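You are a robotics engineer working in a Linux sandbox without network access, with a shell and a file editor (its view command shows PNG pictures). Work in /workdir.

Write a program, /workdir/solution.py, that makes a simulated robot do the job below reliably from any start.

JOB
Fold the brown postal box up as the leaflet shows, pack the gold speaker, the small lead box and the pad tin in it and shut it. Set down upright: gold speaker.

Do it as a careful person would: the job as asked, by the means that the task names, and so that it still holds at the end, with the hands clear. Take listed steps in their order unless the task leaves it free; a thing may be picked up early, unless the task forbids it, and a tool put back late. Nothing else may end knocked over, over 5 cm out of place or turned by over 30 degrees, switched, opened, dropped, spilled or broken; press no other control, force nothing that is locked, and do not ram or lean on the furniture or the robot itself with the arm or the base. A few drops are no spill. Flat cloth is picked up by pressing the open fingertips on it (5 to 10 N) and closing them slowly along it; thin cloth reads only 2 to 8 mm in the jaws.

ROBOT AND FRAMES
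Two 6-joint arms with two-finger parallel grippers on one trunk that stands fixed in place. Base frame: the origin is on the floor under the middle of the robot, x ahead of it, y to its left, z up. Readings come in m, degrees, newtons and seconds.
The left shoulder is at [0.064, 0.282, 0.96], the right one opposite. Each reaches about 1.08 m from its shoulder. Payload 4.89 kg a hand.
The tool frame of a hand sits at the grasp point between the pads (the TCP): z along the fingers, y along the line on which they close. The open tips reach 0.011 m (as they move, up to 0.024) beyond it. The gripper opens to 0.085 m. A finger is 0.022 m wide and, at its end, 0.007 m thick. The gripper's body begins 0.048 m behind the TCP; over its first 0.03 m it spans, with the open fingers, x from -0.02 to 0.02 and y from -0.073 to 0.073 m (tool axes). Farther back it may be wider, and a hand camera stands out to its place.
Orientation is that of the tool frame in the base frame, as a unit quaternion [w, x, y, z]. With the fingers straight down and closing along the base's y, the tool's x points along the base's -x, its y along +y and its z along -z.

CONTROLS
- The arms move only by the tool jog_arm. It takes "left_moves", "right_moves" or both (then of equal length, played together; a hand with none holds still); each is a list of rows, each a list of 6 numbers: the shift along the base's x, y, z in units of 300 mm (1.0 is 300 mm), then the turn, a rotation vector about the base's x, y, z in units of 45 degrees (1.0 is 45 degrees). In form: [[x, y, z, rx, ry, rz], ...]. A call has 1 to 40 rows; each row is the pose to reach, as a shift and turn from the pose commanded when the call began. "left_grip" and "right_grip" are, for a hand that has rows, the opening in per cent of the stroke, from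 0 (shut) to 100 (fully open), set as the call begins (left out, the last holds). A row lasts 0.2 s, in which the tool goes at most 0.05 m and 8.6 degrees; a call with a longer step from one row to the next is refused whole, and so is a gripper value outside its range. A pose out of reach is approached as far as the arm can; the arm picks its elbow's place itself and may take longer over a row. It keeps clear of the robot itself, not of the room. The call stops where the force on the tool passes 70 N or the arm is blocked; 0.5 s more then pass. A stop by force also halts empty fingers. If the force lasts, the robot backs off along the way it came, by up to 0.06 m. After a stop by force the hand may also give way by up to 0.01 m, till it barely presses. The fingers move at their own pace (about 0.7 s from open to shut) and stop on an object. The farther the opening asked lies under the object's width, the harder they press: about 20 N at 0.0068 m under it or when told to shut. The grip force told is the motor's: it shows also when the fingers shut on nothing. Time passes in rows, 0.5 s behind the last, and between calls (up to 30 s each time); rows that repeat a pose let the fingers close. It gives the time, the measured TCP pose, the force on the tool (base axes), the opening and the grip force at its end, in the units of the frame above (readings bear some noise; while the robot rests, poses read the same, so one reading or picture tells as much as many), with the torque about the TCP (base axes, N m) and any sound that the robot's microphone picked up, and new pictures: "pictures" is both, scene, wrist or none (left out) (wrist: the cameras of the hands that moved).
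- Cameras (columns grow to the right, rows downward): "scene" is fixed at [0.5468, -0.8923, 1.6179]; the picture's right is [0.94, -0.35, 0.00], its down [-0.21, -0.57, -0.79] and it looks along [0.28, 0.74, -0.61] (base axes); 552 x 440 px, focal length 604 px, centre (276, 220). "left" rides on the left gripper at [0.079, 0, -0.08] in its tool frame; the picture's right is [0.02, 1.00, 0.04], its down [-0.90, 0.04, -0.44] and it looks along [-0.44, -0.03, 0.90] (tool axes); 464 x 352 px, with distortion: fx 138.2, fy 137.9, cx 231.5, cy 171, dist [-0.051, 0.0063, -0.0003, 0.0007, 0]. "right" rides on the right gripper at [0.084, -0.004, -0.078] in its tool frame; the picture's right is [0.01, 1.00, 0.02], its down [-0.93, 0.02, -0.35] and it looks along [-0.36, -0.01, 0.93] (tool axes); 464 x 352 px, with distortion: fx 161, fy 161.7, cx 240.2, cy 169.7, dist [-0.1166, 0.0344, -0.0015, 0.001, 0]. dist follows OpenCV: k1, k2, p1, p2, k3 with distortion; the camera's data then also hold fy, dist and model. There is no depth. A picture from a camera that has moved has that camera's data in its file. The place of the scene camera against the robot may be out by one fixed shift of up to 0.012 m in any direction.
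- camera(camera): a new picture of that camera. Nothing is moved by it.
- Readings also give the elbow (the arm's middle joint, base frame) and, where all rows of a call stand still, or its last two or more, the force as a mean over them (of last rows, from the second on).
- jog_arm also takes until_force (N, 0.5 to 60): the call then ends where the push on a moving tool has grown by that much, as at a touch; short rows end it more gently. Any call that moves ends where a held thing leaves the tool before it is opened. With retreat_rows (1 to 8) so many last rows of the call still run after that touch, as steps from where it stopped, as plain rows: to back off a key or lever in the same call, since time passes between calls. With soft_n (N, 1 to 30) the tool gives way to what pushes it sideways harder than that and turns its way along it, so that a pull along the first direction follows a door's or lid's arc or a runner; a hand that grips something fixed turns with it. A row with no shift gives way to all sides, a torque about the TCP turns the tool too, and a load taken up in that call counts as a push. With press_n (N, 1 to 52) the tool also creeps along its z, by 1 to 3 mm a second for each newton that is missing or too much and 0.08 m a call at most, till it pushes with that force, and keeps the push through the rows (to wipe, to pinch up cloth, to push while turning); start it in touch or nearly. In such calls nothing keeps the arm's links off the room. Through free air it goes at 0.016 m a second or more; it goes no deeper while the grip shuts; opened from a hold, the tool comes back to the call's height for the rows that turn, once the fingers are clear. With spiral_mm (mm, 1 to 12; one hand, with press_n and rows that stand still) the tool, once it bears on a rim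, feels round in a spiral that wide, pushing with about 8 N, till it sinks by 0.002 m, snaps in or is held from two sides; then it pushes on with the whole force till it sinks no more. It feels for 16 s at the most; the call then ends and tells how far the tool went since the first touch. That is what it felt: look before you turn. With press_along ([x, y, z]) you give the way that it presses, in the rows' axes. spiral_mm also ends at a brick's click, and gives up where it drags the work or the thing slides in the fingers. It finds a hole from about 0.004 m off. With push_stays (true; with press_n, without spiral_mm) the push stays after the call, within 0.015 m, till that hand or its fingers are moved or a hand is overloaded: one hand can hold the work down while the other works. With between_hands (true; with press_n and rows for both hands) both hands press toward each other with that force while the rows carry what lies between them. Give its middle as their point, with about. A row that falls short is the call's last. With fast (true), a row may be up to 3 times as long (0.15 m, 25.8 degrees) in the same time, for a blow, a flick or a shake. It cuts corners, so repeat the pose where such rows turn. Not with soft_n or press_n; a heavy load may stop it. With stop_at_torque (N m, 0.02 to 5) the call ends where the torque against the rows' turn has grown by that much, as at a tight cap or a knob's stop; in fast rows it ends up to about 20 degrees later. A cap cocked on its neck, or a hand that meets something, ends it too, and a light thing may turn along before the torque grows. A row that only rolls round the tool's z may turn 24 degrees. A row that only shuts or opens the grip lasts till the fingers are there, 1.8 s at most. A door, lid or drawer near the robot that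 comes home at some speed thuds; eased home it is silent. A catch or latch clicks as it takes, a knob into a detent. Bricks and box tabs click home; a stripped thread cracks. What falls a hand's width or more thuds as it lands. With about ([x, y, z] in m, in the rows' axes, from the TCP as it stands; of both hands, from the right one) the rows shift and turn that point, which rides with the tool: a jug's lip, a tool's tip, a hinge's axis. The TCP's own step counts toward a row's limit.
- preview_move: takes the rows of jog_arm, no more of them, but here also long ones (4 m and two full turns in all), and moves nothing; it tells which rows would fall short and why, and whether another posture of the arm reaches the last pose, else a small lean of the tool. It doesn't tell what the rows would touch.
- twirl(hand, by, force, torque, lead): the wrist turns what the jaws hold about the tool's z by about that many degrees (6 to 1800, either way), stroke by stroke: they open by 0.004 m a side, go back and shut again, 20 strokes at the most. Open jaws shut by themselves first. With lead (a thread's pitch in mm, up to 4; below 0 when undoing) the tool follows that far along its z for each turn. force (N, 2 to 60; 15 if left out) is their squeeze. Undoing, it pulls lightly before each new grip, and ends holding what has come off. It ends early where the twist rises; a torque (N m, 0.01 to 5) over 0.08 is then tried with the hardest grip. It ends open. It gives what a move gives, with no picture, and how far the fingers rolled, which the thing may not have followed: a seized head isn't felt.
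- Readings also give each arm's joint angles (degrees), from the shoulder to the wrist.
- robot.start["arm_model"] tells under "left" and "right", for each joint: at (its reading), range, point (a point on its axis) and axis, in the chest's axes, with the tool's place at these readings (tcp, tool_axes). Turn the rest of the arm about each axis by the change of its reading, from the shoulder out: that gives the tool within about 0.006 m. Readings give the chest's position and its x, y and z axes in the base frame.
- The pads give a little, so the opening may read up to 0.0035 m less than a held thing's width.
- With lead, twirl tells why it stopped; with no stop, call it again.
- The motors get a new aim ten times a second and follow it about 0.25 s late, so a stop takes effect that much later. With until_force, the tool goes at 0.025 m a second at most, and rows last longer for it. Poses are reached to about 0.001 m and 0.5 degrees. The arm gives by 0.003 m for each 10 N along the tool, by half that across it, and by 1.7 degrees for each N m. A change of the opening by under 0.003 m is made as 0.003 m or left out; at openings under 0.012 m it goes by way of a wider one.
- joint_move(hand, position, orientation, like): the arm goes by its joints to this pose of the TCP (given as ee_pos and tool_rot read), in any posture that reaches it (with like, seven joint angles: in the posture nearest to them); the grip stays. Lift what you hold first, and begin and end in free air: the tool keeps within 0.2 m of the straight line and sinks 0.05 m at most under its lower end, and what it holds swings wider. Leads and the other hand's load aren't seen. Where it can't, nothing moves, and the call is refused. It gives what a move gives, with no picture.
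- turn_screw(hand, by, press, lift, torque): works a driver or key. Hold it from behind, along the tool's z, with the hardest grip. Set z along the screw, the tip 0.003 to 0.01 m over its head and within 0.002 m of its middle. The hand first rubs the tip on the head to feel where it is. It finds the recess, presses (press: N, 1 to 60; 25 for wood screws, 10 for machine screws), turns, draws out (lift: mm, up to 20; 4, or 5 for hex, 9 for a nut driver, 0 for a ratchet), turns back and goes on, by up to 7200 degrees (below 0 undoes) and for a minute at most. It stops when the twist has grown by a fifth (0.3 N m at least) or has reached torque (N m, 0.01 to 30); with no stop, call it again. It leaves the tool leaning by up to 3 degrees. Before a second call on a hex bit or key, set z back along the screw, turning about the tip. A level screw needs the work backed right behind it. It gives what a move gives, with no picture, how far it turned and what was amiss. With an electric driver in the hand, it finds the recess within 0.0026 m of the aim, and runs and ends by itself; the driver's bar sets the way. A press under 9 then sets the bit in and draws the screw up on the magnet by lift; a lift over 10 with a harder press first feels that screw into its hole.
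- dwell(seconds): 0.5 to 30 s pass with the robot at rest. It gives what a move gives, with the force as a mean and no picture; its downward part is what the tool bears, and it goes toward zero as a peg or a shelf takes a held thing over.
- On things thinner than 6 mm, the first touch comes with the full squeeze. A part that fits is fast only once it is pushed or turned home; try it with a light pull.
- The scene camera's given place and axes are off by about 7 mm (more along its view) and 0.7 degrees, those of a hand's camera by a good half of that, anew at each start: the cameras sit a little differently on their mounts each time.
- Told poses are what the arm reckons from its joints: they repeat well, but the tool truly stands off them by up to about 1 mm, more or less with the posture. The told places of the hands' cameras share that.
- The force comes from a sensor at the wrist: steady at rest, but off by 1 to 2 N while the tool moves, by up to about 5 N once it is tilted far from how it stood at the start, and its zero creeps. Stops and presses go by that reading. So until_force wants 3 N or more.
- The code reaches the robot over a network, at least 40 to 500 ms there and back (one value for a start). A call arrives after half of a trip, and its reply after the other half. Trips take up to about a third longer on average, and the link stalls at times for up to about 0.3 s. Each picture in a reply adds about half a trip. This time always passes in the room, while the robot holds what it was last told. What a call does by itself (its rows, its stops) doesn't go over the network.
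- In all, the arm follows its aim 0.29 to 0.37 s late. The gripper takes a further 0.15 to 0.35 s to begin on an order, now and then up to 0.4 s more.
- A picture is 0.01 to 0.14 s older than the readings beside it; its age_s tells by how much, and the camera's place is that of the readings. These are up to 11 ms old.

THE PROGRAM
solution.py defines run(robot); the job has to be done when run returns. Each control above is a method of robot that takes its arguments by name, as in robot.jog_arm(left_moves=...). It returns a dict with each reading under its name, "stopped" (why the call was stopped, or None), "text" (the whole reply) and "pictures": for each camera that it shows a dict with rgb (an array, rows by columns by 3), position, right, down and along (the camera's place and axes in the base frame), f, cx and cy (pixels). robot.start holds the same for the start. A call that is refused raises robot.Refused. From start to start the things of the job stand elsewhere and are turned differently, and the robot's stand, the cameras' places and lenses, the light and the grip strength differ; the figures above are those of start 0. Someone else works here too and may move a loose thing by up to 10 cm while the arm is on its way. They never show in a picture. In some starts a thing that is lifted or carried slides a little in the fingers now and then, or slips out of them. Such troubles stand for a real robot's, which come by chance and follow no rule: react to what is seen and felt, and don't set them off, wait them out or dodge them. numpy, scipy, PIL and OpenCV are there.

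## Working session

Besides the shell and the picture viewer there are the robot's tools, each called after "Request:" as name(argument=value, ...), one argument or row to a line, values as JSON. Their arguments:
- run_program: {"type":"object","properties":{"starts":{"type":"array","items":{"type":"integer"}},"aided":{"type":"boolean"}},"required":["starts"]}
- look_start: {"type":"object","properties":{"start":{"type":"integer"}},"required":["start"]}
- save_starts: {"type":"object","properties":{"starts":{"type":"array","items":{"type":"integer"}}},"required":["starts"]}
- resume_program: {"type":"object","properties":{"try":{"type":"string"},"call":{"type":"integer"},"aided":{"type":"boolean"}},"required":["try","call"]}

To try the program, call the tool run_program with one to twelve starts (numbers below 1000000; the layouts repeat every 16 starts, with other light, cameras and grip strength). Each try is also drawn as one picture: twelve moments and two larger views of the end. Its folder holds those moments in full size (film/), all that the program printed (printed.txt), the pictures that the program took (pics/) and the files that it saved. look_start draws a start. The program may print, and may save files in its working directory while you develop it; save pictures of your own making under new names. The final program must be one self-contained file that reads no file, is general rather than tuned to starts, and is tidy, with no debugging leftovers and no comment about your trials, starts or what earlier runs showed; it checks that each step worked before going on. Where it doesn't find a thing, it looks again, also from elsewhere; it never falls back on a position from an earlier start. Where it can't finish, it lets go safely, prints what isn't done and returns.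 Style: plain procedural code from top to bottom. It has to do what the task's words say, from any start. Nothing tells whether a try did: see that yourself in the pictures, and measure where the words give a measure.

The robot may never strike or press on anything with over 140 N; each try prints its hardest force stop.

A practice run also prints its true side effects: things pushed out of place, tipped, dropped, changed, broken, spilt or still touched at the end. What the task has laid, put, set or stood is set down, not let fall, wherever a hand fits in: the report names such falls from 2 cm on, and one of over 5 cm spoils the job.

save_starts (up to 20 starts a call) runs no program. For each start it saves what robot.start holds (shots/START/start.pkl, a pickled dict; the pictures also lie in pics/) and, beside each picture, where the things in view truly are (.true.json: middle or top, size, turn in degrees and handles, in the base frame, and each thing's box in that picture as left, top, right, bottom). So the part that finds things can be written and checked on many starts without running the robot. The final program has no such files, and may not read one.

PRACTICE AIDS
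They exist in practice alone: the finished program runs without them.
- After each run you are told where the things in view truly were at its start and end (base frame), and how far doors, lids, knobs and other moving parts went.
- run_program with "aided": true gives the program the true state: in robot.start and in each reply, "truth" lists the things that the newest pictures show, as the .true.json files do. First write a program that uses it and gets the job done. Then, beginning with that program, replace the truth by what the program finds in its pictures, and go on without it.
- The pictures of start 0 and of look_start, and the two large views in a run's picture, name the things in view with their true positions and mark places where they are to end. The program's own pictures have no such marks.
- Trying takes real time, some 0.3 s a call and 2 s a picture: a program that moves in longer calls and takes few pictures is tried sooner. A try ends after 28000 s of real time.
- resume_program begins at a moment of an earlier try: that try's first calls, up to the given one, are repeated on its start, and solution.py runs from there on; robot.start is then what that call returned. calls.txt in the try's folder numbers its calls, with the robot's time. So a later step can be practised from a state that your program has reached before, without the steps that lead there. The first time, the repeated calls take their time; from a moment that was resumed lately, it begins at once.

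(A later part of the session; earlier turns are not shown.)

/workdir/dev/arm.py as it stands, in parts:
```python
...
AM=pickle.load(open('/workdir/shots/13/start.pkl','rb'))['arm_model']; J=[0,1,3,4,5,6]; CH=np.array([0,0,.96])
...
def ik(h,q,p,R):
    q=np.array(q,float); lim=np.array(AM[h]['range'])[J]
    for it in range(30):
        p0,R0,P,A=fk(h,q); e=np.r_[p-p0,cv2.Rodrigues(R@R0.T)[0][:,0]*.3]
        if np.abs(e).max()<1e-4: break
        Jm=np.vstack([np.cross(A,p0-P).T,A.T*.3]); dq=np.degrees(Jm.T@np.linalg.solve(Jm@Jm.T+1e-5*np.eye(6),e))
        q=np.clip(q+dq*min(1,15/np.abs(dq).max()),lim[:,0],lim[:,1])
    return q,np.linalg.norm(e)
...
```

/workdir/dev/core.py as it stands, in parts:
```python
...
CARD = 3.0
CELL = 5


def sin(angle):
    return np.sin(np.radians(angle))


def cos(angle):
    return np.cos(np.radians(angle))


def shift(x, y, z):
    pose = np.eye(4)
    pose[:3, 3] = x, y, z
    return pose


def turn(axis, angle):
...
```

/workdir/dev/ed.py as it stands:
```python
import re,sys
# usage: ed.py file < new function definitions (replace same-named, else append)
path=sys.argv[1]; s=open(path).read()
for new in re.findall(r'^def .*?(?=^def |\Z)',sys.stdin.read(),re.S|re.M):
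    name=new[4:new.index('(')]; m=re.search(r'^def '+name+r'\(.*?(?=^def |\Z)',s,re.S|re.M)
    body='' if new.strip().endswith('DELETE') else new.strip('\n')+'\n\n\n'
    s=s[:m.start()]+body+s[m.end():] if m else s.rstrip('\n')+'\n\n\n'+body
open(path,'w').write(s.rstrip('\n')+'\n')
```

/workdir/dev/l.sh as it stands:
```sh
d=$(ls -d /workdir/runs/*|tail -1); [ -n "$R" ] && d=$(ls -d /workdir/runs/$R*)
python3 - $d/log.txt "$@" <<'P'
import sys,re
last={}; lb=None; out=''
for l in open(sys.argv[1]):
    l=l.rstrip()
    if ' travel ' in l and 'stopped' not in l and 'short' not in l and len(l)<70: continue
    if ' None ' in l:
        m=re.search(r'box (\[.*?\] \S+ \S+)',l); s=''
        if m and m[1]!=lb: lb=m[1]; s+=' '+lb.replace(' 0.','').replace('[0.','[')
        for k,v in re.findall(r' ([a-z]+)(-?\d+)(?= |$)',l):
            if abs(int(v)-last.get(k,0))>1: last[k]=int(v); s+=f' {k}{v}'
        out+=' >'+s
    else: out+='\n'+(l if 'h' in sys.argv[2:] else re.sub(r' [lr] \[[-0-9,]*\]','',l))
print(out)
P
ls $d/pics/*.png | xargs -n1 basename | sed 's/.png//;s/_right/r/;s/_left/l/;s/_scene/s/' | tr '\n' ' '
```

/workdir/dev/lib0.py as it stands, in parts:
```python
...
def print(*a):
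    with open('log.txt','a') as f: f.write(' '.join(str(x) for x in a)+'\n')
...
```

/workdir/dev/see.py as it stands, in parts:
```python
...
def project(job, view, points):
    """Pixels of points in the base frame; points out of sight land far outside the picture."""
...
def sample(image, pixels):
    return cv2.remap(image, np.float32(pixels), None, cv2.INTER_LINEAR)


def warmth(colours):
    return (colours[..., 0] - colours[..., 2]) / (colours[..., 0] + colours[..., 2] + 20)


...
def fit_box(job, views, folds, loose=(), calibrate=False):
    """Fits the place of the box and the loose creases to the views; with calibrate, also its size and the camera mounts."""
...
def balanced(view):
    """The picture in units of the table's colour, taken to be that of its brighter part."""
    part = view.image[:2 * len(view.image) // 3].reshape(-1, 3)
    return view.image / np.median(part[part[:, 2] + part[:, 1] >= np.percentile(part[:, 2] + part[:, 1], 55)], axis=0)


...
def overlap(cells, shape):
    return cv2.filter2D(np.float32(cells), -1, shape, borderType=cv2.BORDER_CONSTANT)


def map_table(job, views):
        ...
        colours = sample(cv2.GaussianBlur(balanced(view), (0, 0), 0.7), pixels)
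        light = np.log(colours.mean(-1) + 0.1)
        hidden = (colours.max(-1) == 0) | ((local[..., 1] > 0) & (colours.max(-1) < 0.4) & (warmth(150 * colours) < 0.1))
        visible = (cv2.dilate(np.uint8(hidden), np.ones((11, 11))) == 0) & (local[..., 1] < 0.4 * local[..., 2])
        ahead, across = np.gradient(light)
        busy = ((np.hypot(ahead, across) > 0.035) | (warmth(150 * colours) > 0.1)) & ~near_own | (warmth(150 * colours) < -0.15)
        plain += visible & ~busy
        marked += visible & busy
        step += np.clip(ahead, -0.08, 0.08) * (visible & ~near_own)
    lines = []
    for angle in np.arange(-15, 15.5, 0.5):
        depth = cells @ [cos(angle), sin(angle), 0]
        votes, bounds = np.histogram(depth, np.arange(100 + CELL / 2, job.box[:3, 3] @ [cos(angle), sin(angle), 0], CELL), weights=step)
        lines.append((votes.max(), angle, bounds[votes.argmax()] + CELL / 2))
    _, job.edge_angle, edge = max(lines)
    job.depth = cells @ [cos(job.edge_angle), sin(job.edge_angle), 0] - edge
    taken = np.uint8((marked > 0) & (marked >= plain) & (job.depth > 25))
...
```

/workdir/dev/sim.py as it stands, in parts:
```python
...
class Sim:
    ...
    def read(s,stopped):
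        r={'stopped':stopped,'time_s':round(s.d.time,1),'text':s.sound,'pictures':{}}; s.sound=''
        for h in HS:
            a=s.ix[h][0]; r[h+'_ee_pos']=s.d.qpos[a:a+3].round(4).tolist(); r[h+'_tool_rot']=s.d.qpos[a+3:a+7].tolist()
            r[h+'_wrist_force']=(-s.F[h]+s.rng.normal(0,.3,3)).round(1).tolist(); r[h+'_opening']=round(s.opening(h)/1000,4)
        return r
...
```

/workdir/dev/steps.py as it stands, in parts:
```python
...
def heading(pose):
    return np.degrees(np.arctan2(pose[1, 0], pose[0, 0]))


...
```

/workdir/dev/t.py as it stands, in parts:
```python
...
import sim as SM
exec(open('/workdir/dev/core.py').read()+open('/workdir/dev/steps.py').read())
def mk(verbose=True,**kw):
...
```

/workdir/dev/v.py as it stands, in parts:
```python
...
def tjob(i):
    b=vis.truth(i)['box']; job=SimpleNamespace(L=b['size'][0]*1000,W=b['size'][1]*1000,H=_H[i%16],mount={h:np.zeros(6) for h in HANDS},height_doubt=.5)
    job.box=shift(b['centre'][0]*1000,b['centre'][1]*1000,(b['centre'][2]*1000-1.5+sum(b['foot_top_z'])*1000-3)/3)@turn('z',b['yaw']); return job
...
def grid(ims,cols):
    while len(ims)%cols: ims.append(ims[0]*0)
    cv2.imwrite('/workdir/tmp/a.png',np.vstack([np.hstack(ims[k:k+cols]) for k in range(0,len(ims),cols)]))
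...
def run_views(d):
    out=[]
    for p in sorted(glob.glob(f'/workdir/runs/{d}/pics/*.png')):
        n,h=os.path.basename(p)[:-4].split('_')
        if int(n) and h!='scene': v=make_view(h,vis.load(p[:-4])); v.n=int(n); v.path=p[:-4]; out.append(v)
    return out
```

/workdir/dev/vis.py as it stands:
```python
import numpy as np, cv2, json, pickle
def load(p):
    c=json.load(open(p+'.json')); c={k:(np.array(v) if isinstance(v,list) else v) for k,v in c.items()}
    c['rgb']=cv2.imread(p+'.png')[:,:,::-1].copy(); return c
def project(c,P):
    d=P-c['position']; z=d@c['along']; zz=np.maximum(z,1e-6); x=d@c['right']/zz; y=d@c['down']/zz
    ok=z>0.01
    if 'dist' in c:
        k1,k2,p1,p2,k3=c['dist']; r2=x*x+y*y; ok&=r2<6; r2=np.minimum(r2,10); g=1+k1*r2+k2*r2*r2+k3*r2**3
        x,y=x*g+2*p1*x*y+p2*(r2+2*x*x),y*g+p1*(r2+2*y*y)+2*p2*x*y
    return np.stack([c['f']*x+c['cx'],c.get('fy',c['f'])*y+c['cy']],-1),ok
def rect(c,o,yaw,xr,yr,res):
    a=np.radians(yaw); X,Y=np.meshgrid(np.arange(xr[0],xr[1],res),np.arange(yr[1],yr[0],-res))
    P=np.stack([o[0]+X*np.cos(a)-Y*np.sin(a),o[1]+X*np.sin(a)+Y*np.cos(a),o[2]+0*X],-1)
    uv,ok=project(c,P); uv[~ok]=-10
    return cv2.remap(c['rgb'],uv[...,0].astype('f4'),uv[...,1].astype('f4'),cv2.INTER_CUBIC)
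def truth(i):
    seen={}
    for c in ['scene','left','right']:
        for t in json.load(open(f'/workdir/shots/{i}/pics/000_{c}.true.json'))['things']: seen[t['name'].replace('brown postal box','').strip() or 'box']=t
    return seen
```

View /workdir/tmp/a.png

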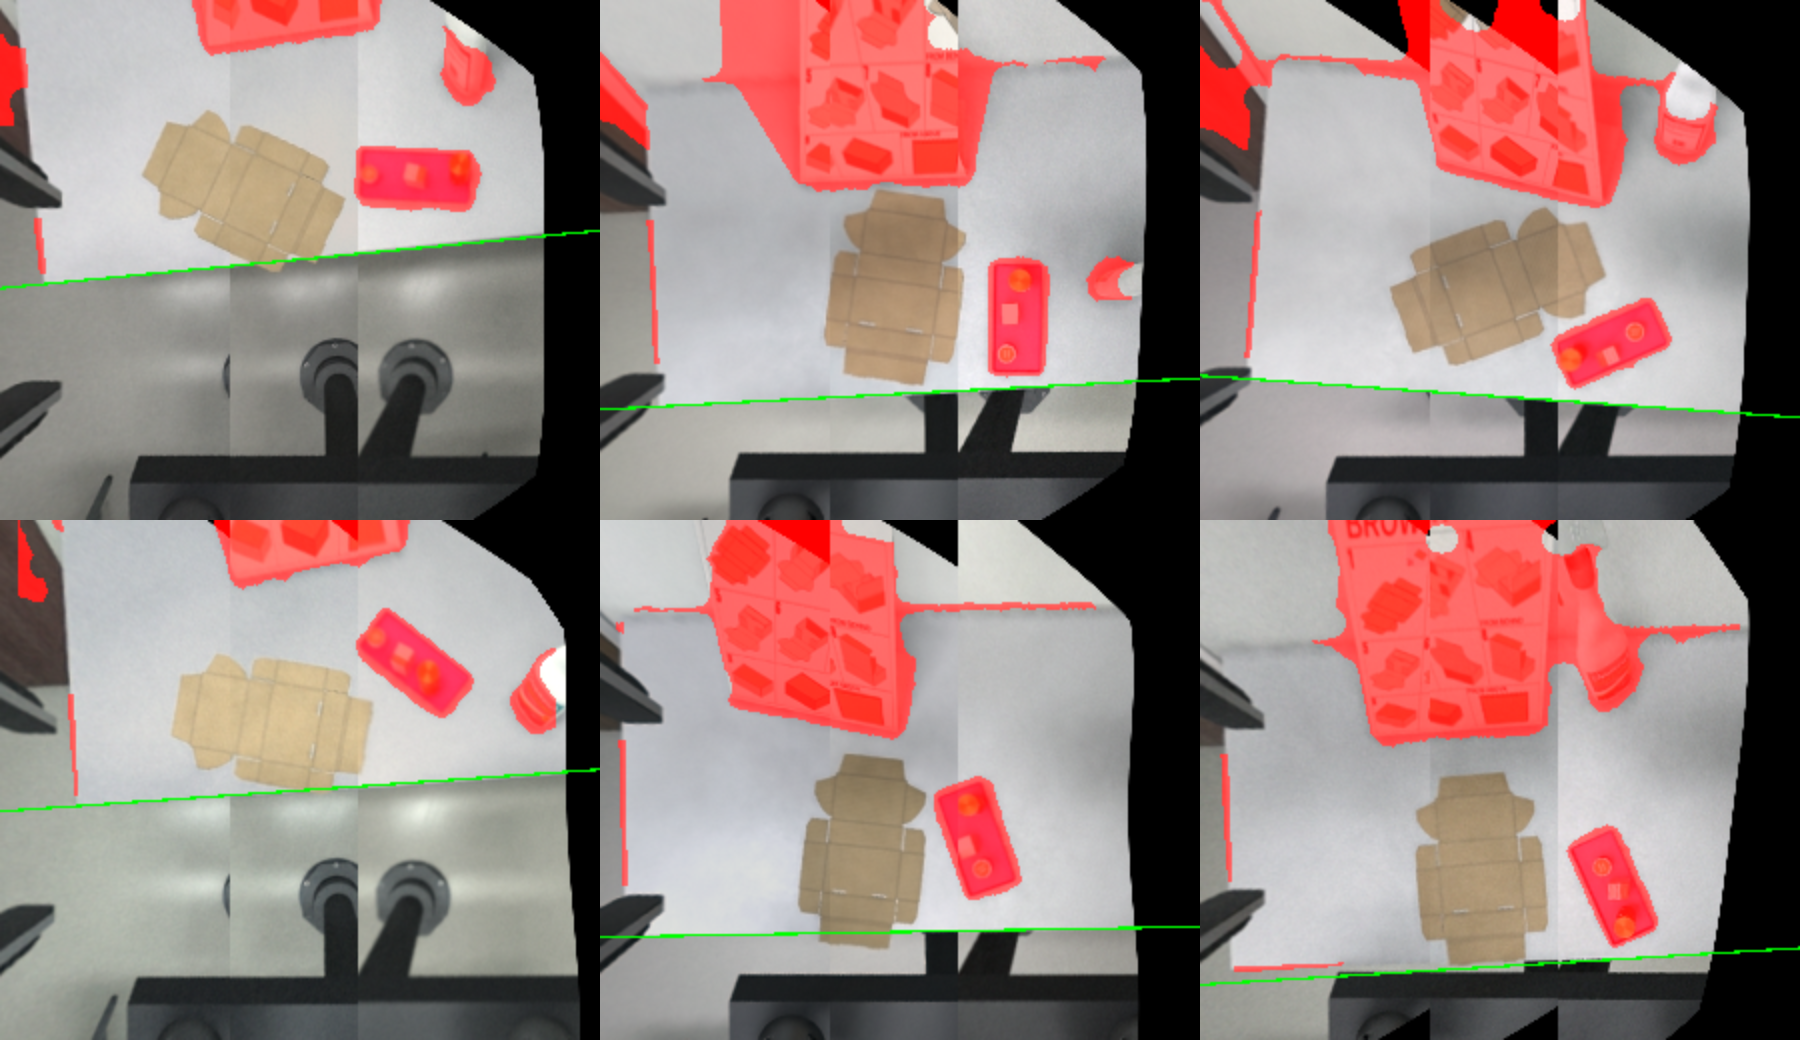

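```bash
cd /workdir && cat > tmp/v5.py <<'E'
exec(open('/workdir/dev/v.py').read())
ims=[]
for k in (-2,-1):
  for i in (0,2,7,9,12,14):
    job=tjob(i); v=run_views(f'034_start{i}')[k]; c=1000*np.array(vis.truth(i)['small lead box']['centre'])
    X,Y=np.mgrid[160:-160:-1,160:-160:-1]
    ims.append(np.uint8(np.clip(190*sample(balanced(v),project(job,v,np.dstack([X,Y,0*X+12])+c)),0,255))[:,:,::-1])
grid(ims,6)
a=cv2.imread('tmp/a.png'); b=np.hstack([cv2.resize(np.uint8(run_views(f'034_start{i}')[-1].image[:,:,::-1]),(320,243)) for i in (0,2,7,9,12,14)]); cv2.imwrite('tmp/a.png',np.vstack([a,b]))
E
python3 tmp/v5.py
```

```text
(no output)
```

View /workdir/tmp/a.png

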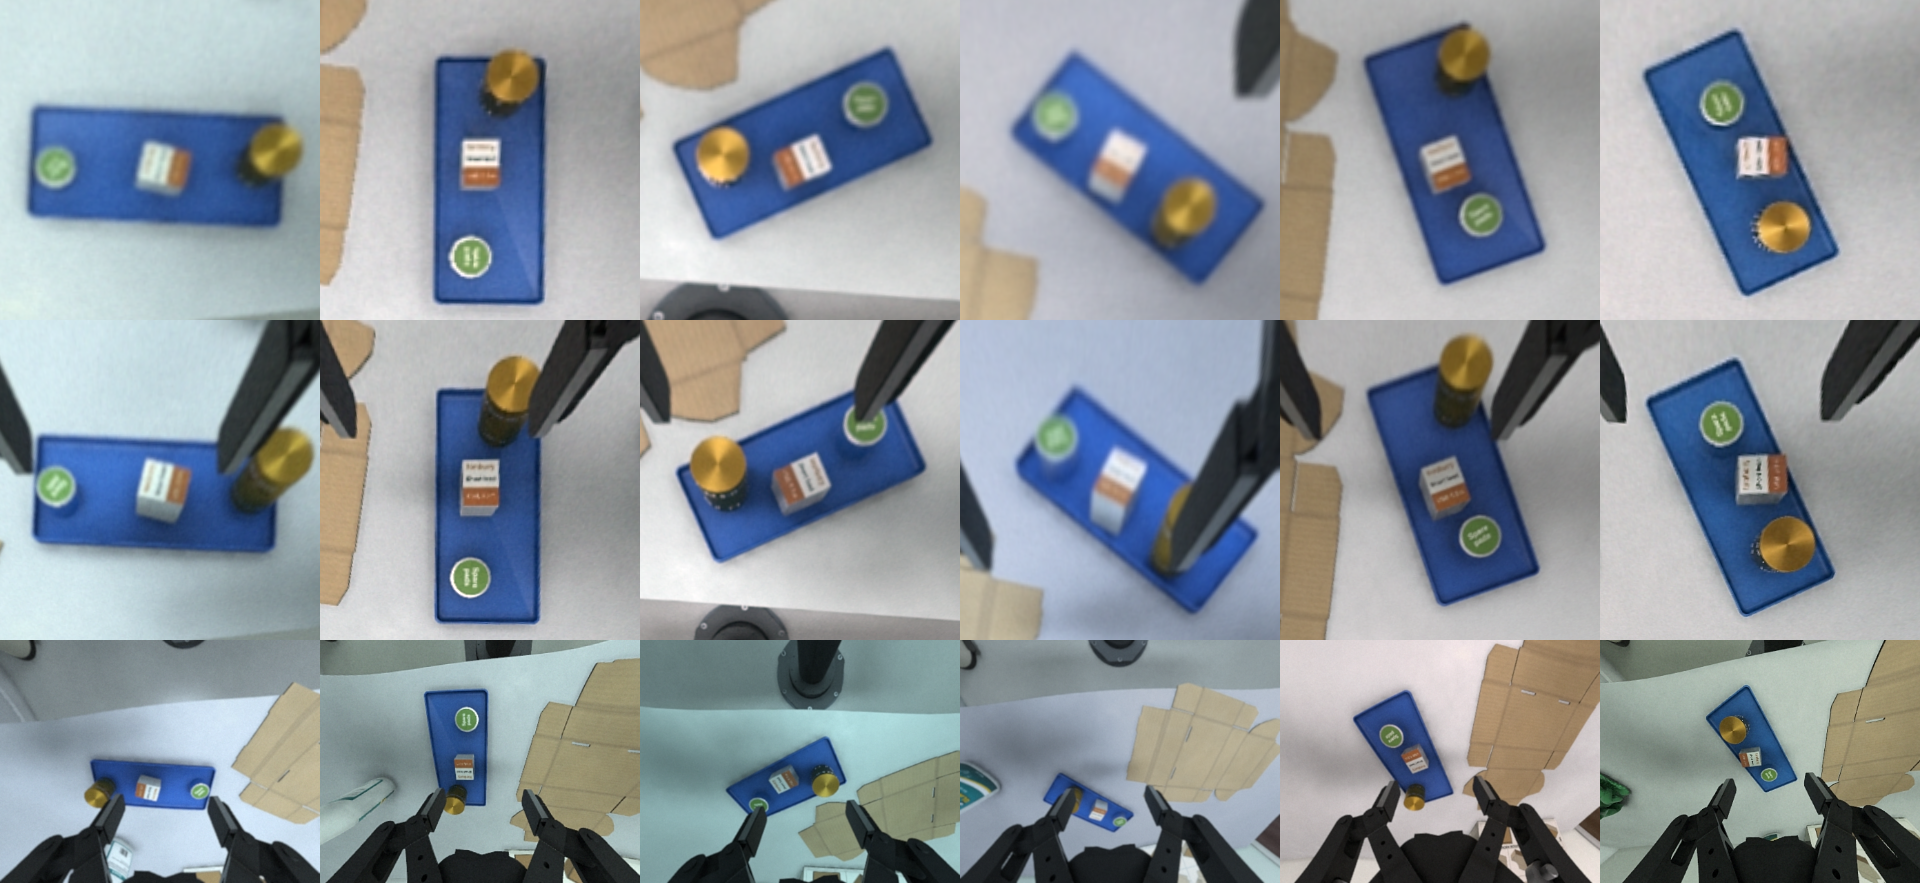

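```bash
cd /workdir && grep -rh -i "preview" runs/*/log.txt runs/*/printed.txt | cut -c1-330 | sort | uniq | shuf -n 6 --random-source=dev/core.py; grep -rh -i "short" runs/*/printed.txt runs/*/log.txt| cut -c1-300 | shuf -n 5 --random-source=dev/core.py; python3 - <<'E'
exec(open('/workdir/dev/v.py').read())
import arm
for lean in (0,10,20,30):
    row=[]
    for h in (20,100,200,300,380):
        q=np.array(arm.AM['right']['at'])[arm.J]
        for r in range(500,1200,5):
            P=shift(60,-420,740+h)@turn('z',30)@shift(r,0,0)@turn('y',-lean)@turn('z',180)@turn('x',180)
            q,e=arm.ik('right',q,P[:3,3]/1000,P[:3,:3])
            if e>1e-3 or q[2]<12: break
        row.append(r)
    print(lean,row)
print(np.array(arm.AM['right']['point']), arm.AM['right']['range'])
E
```

```text
16 run 214.2 L [7,1,6] e[1,-2,20] r [-5,-2,0] left hand out of reach, approached as far as the arm can: row 1 (row 1: the arm would meet the other arm; short by 0.003 m and 0.0 degrees)
20 run 217.0 L [7,1,5] e[1,-2,26] r [-6,-2,0] left hand out of reach, approached as far as the arm can: row 1 (row 1: the arm would meet the other arm; short by 0.003 m and 0.0 degrees)
8 run 208.7 L [7,1,6] e[1,-2,8] r [-5,-2,0] left hand out of reach, approached as far as the arm can: row 1 (row 1: the arm would meet the other arm; short by 0.003 m and 0.0 degrees)
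43 travel 315.2 L e[37,-4,5] o0.0 r [2,2,23] left hand out of reach, approached as far as the arm can: row 1 (row 1: the arm would meet the robot's body; short by 0.014 m and 4.0 degrees)
10 run 210.1 L [7,1,6] e[1,-2,11] r [-5,-2,0] left hand out of reach, approached as far as the arm can: row 1 (row 1: the arm would meet the other arm; short by 0.003 m and 0.0 degrees)
0 [925, 915, 895, 860, 820]
10 [965, 960, 940, 910, 870]
20 [1000, 1000, 985, 955, 920]
30 [1030, 1030, 1020, 995, 970]
[[ 0.06 -0.42  0.  ]
 [ 0.06 -0.28  0.  ]
 [ 0.06 -0.28  0.  ]
 [ 0.18 -0.42  0.41]
 [ 0.56 -0.43  0.34]
 [ 0.57 -0.3   0.34]
 [ 0.67 -0.3   0.24]] [[-170.0, 170.0], [-95.0, 112.0], [0.0, 0.0], [2.0, 164.0], [-66.0, 273.0], [-170.0, 170.0], [-175.0, 175.0]]
```

```bash
cd /workdir && cat dev/e2.py; R=017 bash dev/l.sh | cut -c1-170 | head -42; echo; R=021 bash dev/l.sh | cut -c1-170 | head -32
```

```text
def run(robot):
    job=aided_job(robot,13)
    hold_down(job,'right',0,-job.W/2+20)
    fold_side(job,-1,162); fold_side(job,1,168); peek(job)
    fold_ear(job,'left',1,1); fold_ear(job,'left',-1,1)
    hold_down(job,'left',0,job.W/2-15,38)
    fold_ear(job,'right',1,-1); fold_ear(job,'right',-1,-1); peek(job,'right')
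    roll_front(job); peek(job,'right')
    move(job,'right',[job.aim['right']],30,rest=3)
    move(job,'right',[up(job.aim['right'],100)]); peek(job,'right'); peek(job)

[471.         124.         733.83333333] {'name': 'brown postal box', 'centre': [0.471, 0.124, 0.735], 'size': [0.209, 0.139, 0.003], 'yaw': 1.0, 'tilt': 0, 'foot_top_z':
2 press 6.0 R [-5,-1,17] e[0,0,9]
3 press 7.4 R [-8,-4,28] e[0,0,14]
4 hold_down 8.5 R [-1,0,27] e[3,1,14]
6 lift_edge 13.9 L
7 press 15.6 L [-6,0,1]
8 press 17.0 L [-6,0,1] e[-2,0,0]
9 press 18.4 L [-9,0,1] e[-3,0,0]
10 lift_edge 21.9 L [-8,1,5] e[-3,0,2]
11 lift_edge 23.3 L
12 push_over 25.4 L o0.0
13 push_over 30.8 L [-3,1,11] e[0,0,4]
14 push_over 32.9 L
17 lift_edge 39.7 L [-1,0,2]
18 press 41.3 L [8,1,0] e[3,0,0]
19 lift_edge 44.8 L [5,2,2] e[3,0,1]
20 lift_edge 46.2 L
21 push_over 48.2 L o0.0
22 push_over 53.7 L [2,0,14] e[2,0,6]
23 push_over 55.9 L > [471,124,735] 1.0 0 rs82 rbe-34 ns80 nfe-26 rfe-34 nbe-26
27 fold_ear 61.2 L o8.0
28 fold_ear 67.6 L [-6,0,0]
29 fold_ear 71.0 L o18.0
32 fold_ear 78.3 L o7.5
33 fold_ear 84.8 L
34 fold_ear 88.0 L o18.0
37 press 94.1 L [-9,0,32] e[0,0,10]
38 hold_down 95.1 L [0,-2,30] e[3,0,10]
41 fold_ear 103.5 R o7.3
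42 fold_ear 109.9 R [-2,-1,0]
43 fold_ear 113.3 R o17.5
46 fold_ear 121.3 R o8.5
47 fold_ear 127.8 R [2,-1,1]
48 fold_ear 131.0 R o17.5 > [472,124,735] 1.0 0 nfe81 nbe82 rbe82 ns76 rs76 rfe82
52 lift_edge 136.5 R
53 press 138.1 R [0,-5,-1]
54 press 139.6 R [1,-7,-1] e[0,-2,0]
55 lift_edge 143.0 R [0,-7,1]
56 lift_edge 144.7 R > [471,124,735] 1.0 0
58 lift_edge 147.5 R [2,-5,0]
59 lift_edge 152.9 R [0,-3,4]


3 run 137.9 R [-10,-4,1] e[-5,-1,-1] > [473,124,735] 1.0 0 nfe81 ns92 nbe82 rbe82 rs76 rfe82
5 run 140.1 R
8 run 146.2 R [12,-5,0] e[3,-2,1] > [469,124,736]0 0 rs92 ns82
10 run 148.2 R > [469,124,735]0 0 rs84
14 lift_edge 155.2 R
15 press 156.9 R [2,-6,1]
16 press 158.4 R [0,-6,0] e[-1,-2,0]
17 press 159.8 R [2,-9,-1] e[-1,-3,0]
18 lift_edge 163.2 R [2,-10,5] e[0,-3,1]
19 lift_edge 164.8 R
20 lift_edge 166.9 R
21 lift_edge 172.4 R [0,-2,-1]
22 lift_edge 174.9 R
23 roll_front 176.7 R o58.5
24 roll_front 184.8 R [0,0,3] e[-1,1,3] > [47,125,735]0 0 t32 i30 f91 rfe95 nfe97 ns78 rs80
26 roll_front 186.8 R [-2,0,5] e[-1,1,3] o48.0 > i51 ns80
28 roll_front 188.4 R [0,-2,10] e[-1,0,5] o40.5 > t28 i73 ns82
30 roll_front 190.6 R [-2,0,16] e[-1,2,8] o34.8 > t23 i96 rfe92 nfe92 rs82
32 roll_front 192.8 R [-7,-4,34] e[-1,1,14] o26.5 > t25 i107 rs84 ns84
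34 roll_front 194.1 R [-5,2,36] e[-1,4,17] o26.5 > t30 i112 f89 rfe90 nfe90
36 roll_front 197.4 R [0,-2,13] e[0,0,5] o9.2 > t58 i121 ns88 rs88
38 run 200.7 R [0,2,2] e[-1,1,6] o30.0
39 run 202.1 R > [47,124,735]0 0 i69 t29 f51 ns82 rs84 rfe82 nfe81 >
073r 079r 081r 099r 101r 103r 105r 107r 109r 112r 115r 116l 
```

```bash
cd /workdir
sed -i 's/step += np.clip(ahead, -0.08, 0.08) \* (visible & ~near_own)/step += np.clip(ahead, -0.08, 0.08) * (visible \& ~near_own \& (cells[..., 0] > 175))/' dev/see.py
python3 dev/ed.py dev/see.py <<'E'
def top_patterns(name, colours, x, y):
    """Pairs of a colour's share in each cell and the weights with which it belongs on the top of an item."""
    red, green, blue = np.moveaxis(colours, -1, 0)
    tint = warmth(150 * colours)

    def weights(distance, surround):
        inside = np.clip(0.5 - distance / 3, 0, 1)
        around = np.clip(3 - distance / 3, 0, 1) - inside
        return inside / inside.sum() - surround * around / around.sum()
    if name == "gold speaker":
        gold = np.clip((red - blue - 0.15) / 0.25, 0, 1) * (tint > 0.38) * (green > 0.56 * red)
        return [(gold, weights(np.hypot(x, y) - 24, 0.6))]
    if name == "pad tin":
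        label = (green > 1.08 * red) & (green > 1.12 * blue) & (green > 0.35)
        return [(label, weights(np.hypot(x, y) - 18.5, 0.8))]
    orange = (green < 0.7 * red) & (tint > 0.25) & (red > 0.4)
    white = np.clip((colours.min(-1) - 0.4) / 0.7, 0, 1)
    return [(orange, 0.6 * weights(np.maximum(abs(x) - 18, abs(y + 14.5) - 8.5), 0.7)),
            (white, 0.5 * weights(np.maximum(abs(x) - 18, abs(y - 8.5) - 14.5), 0.3))]


def spot_item(job, view, name, near, span):
    """Pose of the foot of an item that stands within span of a place, or None if the view doesn't show it."""
    cell = span / 70
    x, y = np.mgrid[-70:71, -70:71] * cell
    cells = np.dstack([x + near[0], y + near[1], np.full(x.shape, job.box[2, 3] + 4 + ITEMS[name].height)])
    colours = sample(balanced(view), project(job, view, cells))
    x, y = np.mgrid[-int(40 / cell):int(40 / cell) + 1, -int(40 / cell):int(40 / cell) + 1] * cell
    found = []
    for angle in [0] if ITEMS[name].round else range(0, 360, 3):
        patterns = top_patterns(name, colours, x * cos(angle) + y * sin(angle), y * cos(angle) - x * sin(angle))
        score = sum(overlap(share, weights) for share, weights in patterns)
        best = np.unravel_index(score.argmax(), score.shape)
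        found.append((score[best], shift(*cells[best][:2], job.box[2, 3] + 4) @ turn("z", angle)))
    score, pose = max(found, key=lambda entry: entry[0])
    job.debug = score
    return pose if score > 0.42 else None
E
python3 - <<'E'
s=open('/workdir/dev/core.py').read()
s=s.replace('CELL = 5\n','''CELL = 5
ITEMS = {"gold speaker": SimpleNamespace(round=True, widths=(48, 48), height=50, hold=26),
         "small lead box": SimpleNamespace(round=False, widths=(36, 46), height=30, hold=15),
         "pad tin": SimpleNamespace(round=True, widths=(42, 42), height=24, hold=10)}
''')
open('/workdir/dev/core.py','w').write(s)
E
cat > tmp/v5.py <<'E'
exec(open('/workdir/dev/v.py').read())
for i in (0,2,7,9,12,14):
    job=tjob(i); V=run_views(f'034_start{i}'); fit_box(job,V[2:8],{},calibrate=True); T={**vis.truth(i+16),**vis.truth(i)}
    for name in ITEMS:
        c=1000*np.array(T[name]['centre']); o=[]
        for k,span in (1,250),(-2,250),(-2,70),(-1,70):
            p=spot_item(job,V[k],name,c+[13.3,-7.7,0],span)
            o.append(f'{job.debug:.2f} '+('None' if p is None else f"{(p[:2,3]-c[:2]).round(0)}"+('' if ITEMS[name].round else f" {(heading(p)-T[name]['yaw']+180)%360-180:.0f}")))
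        spot_item(job,V[1],name,job.box[:3,3]+[150,150,0],250)
        print(i,name[:5],' | '.join(o),'false %.2f'%job.debug)
E
python3 tmp/v5.py
```

```text
0 gold  0.70 [-1. -1.] | 0.60 [-5. -1.] | 0.59 [-5. -2.] | 0.74 [-3.  0.] false 0.00
0 small 0.43 [-1.  3.] 2 | 0.41 None | 0.41 None | 0.42 None false 0.42
0 pad t 0.80 [-1. -1.] | 0.83 [-1. -1.] | 0.81 [-1.  0.] | 0.86 [1. 0.] false 0.00
2 gold  0.73 [-1. -1.] | 0.77 [-1. -1.] | 0.77 [-2. -1.] | 0.80 [-2.  0.] false 0.00
2 small 0.43 [-1. -1.] 3 | 0.84 [-1. -1.] 0 | 0.84 [0. 0.] 0 | 0.79 [-1. -1.] 0 false 0.42
2 pad t 0.79 [-1. -1.] | 0.82 [-1. -1.] | 0.87 [-1. -2.] | 0.87 [-1. -1.] false 0.00
7 gold  0.60 [-1. -1.] | 0.68 [-1. -1.] | 0.67 [-2.  1.] | 0.81 [-1. -1.] false 0.00
7 small 0.45 [  6. -15.] 178 | 0.79 [-1. -1.] 4 | 0.80 [1. 0.] -2 | 0.57 [-1.  0.] 1 false 0.41
7 pad t 0.75 [-1.  3.] | 0.87 [ 3. -1.] | 0.91 [2. 0.] | 0.68 [0. 0.] false 0.00
9 gold  0.61 [-5. -1.] | 0.57 [-5. -1.] | 0.56 [-7. -2.] | 0.00 None false 0.00
9 small 0.42 [17. -8.] -176 | 0.43 [17. -8.] -176 | 0.43 [15. -9.] 178 | 0.44 [ 1. -1.] 1 false 0.42
9 pad t 0.88 [-1. -1.] | 0.80 [-1. -1.] | 0.83 [-1.  0.] | 0.86 [0. 0.] false 0.00
12 gold  0.62 [-1. -4.] | 0.71 [-1. -1.] | 0.70 [-2.  1.] | 0.82 [-3.  0.] false 0.00
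12 small 0.43 [13.  7.] -180 | 0.68 [ 3. -1.] 0 | 0.69 [1. 1.] 0 | 0.57 [1. 0.] 0 false 0.41
12 pad t 0.83 [-1. -1.] | 0.89 [ 3. -1.] | 0.92 [ 1. -1.] | 0.91 [ 1. -2.] false 0.00
14 gold  0.56 [ 6. -1.] | 0.69 [-1. -1.] | 0.69 [-3. -1.] | 0.80 [-1. -2.] false 0.00
14 small 0.56 [-1. -1.] -5 | 0.87 [-1. -1.] -2 | 0.86 [-1.  0.] -2 | 0.73 [-1. -1.] 1 false 0.41
14 pad t 0.84 [ 3. -1.] | 0.86 [-1. -1.] | 0.92 [ 0. -1.] | 0.90 [ 0. -1.] false 0.00
```

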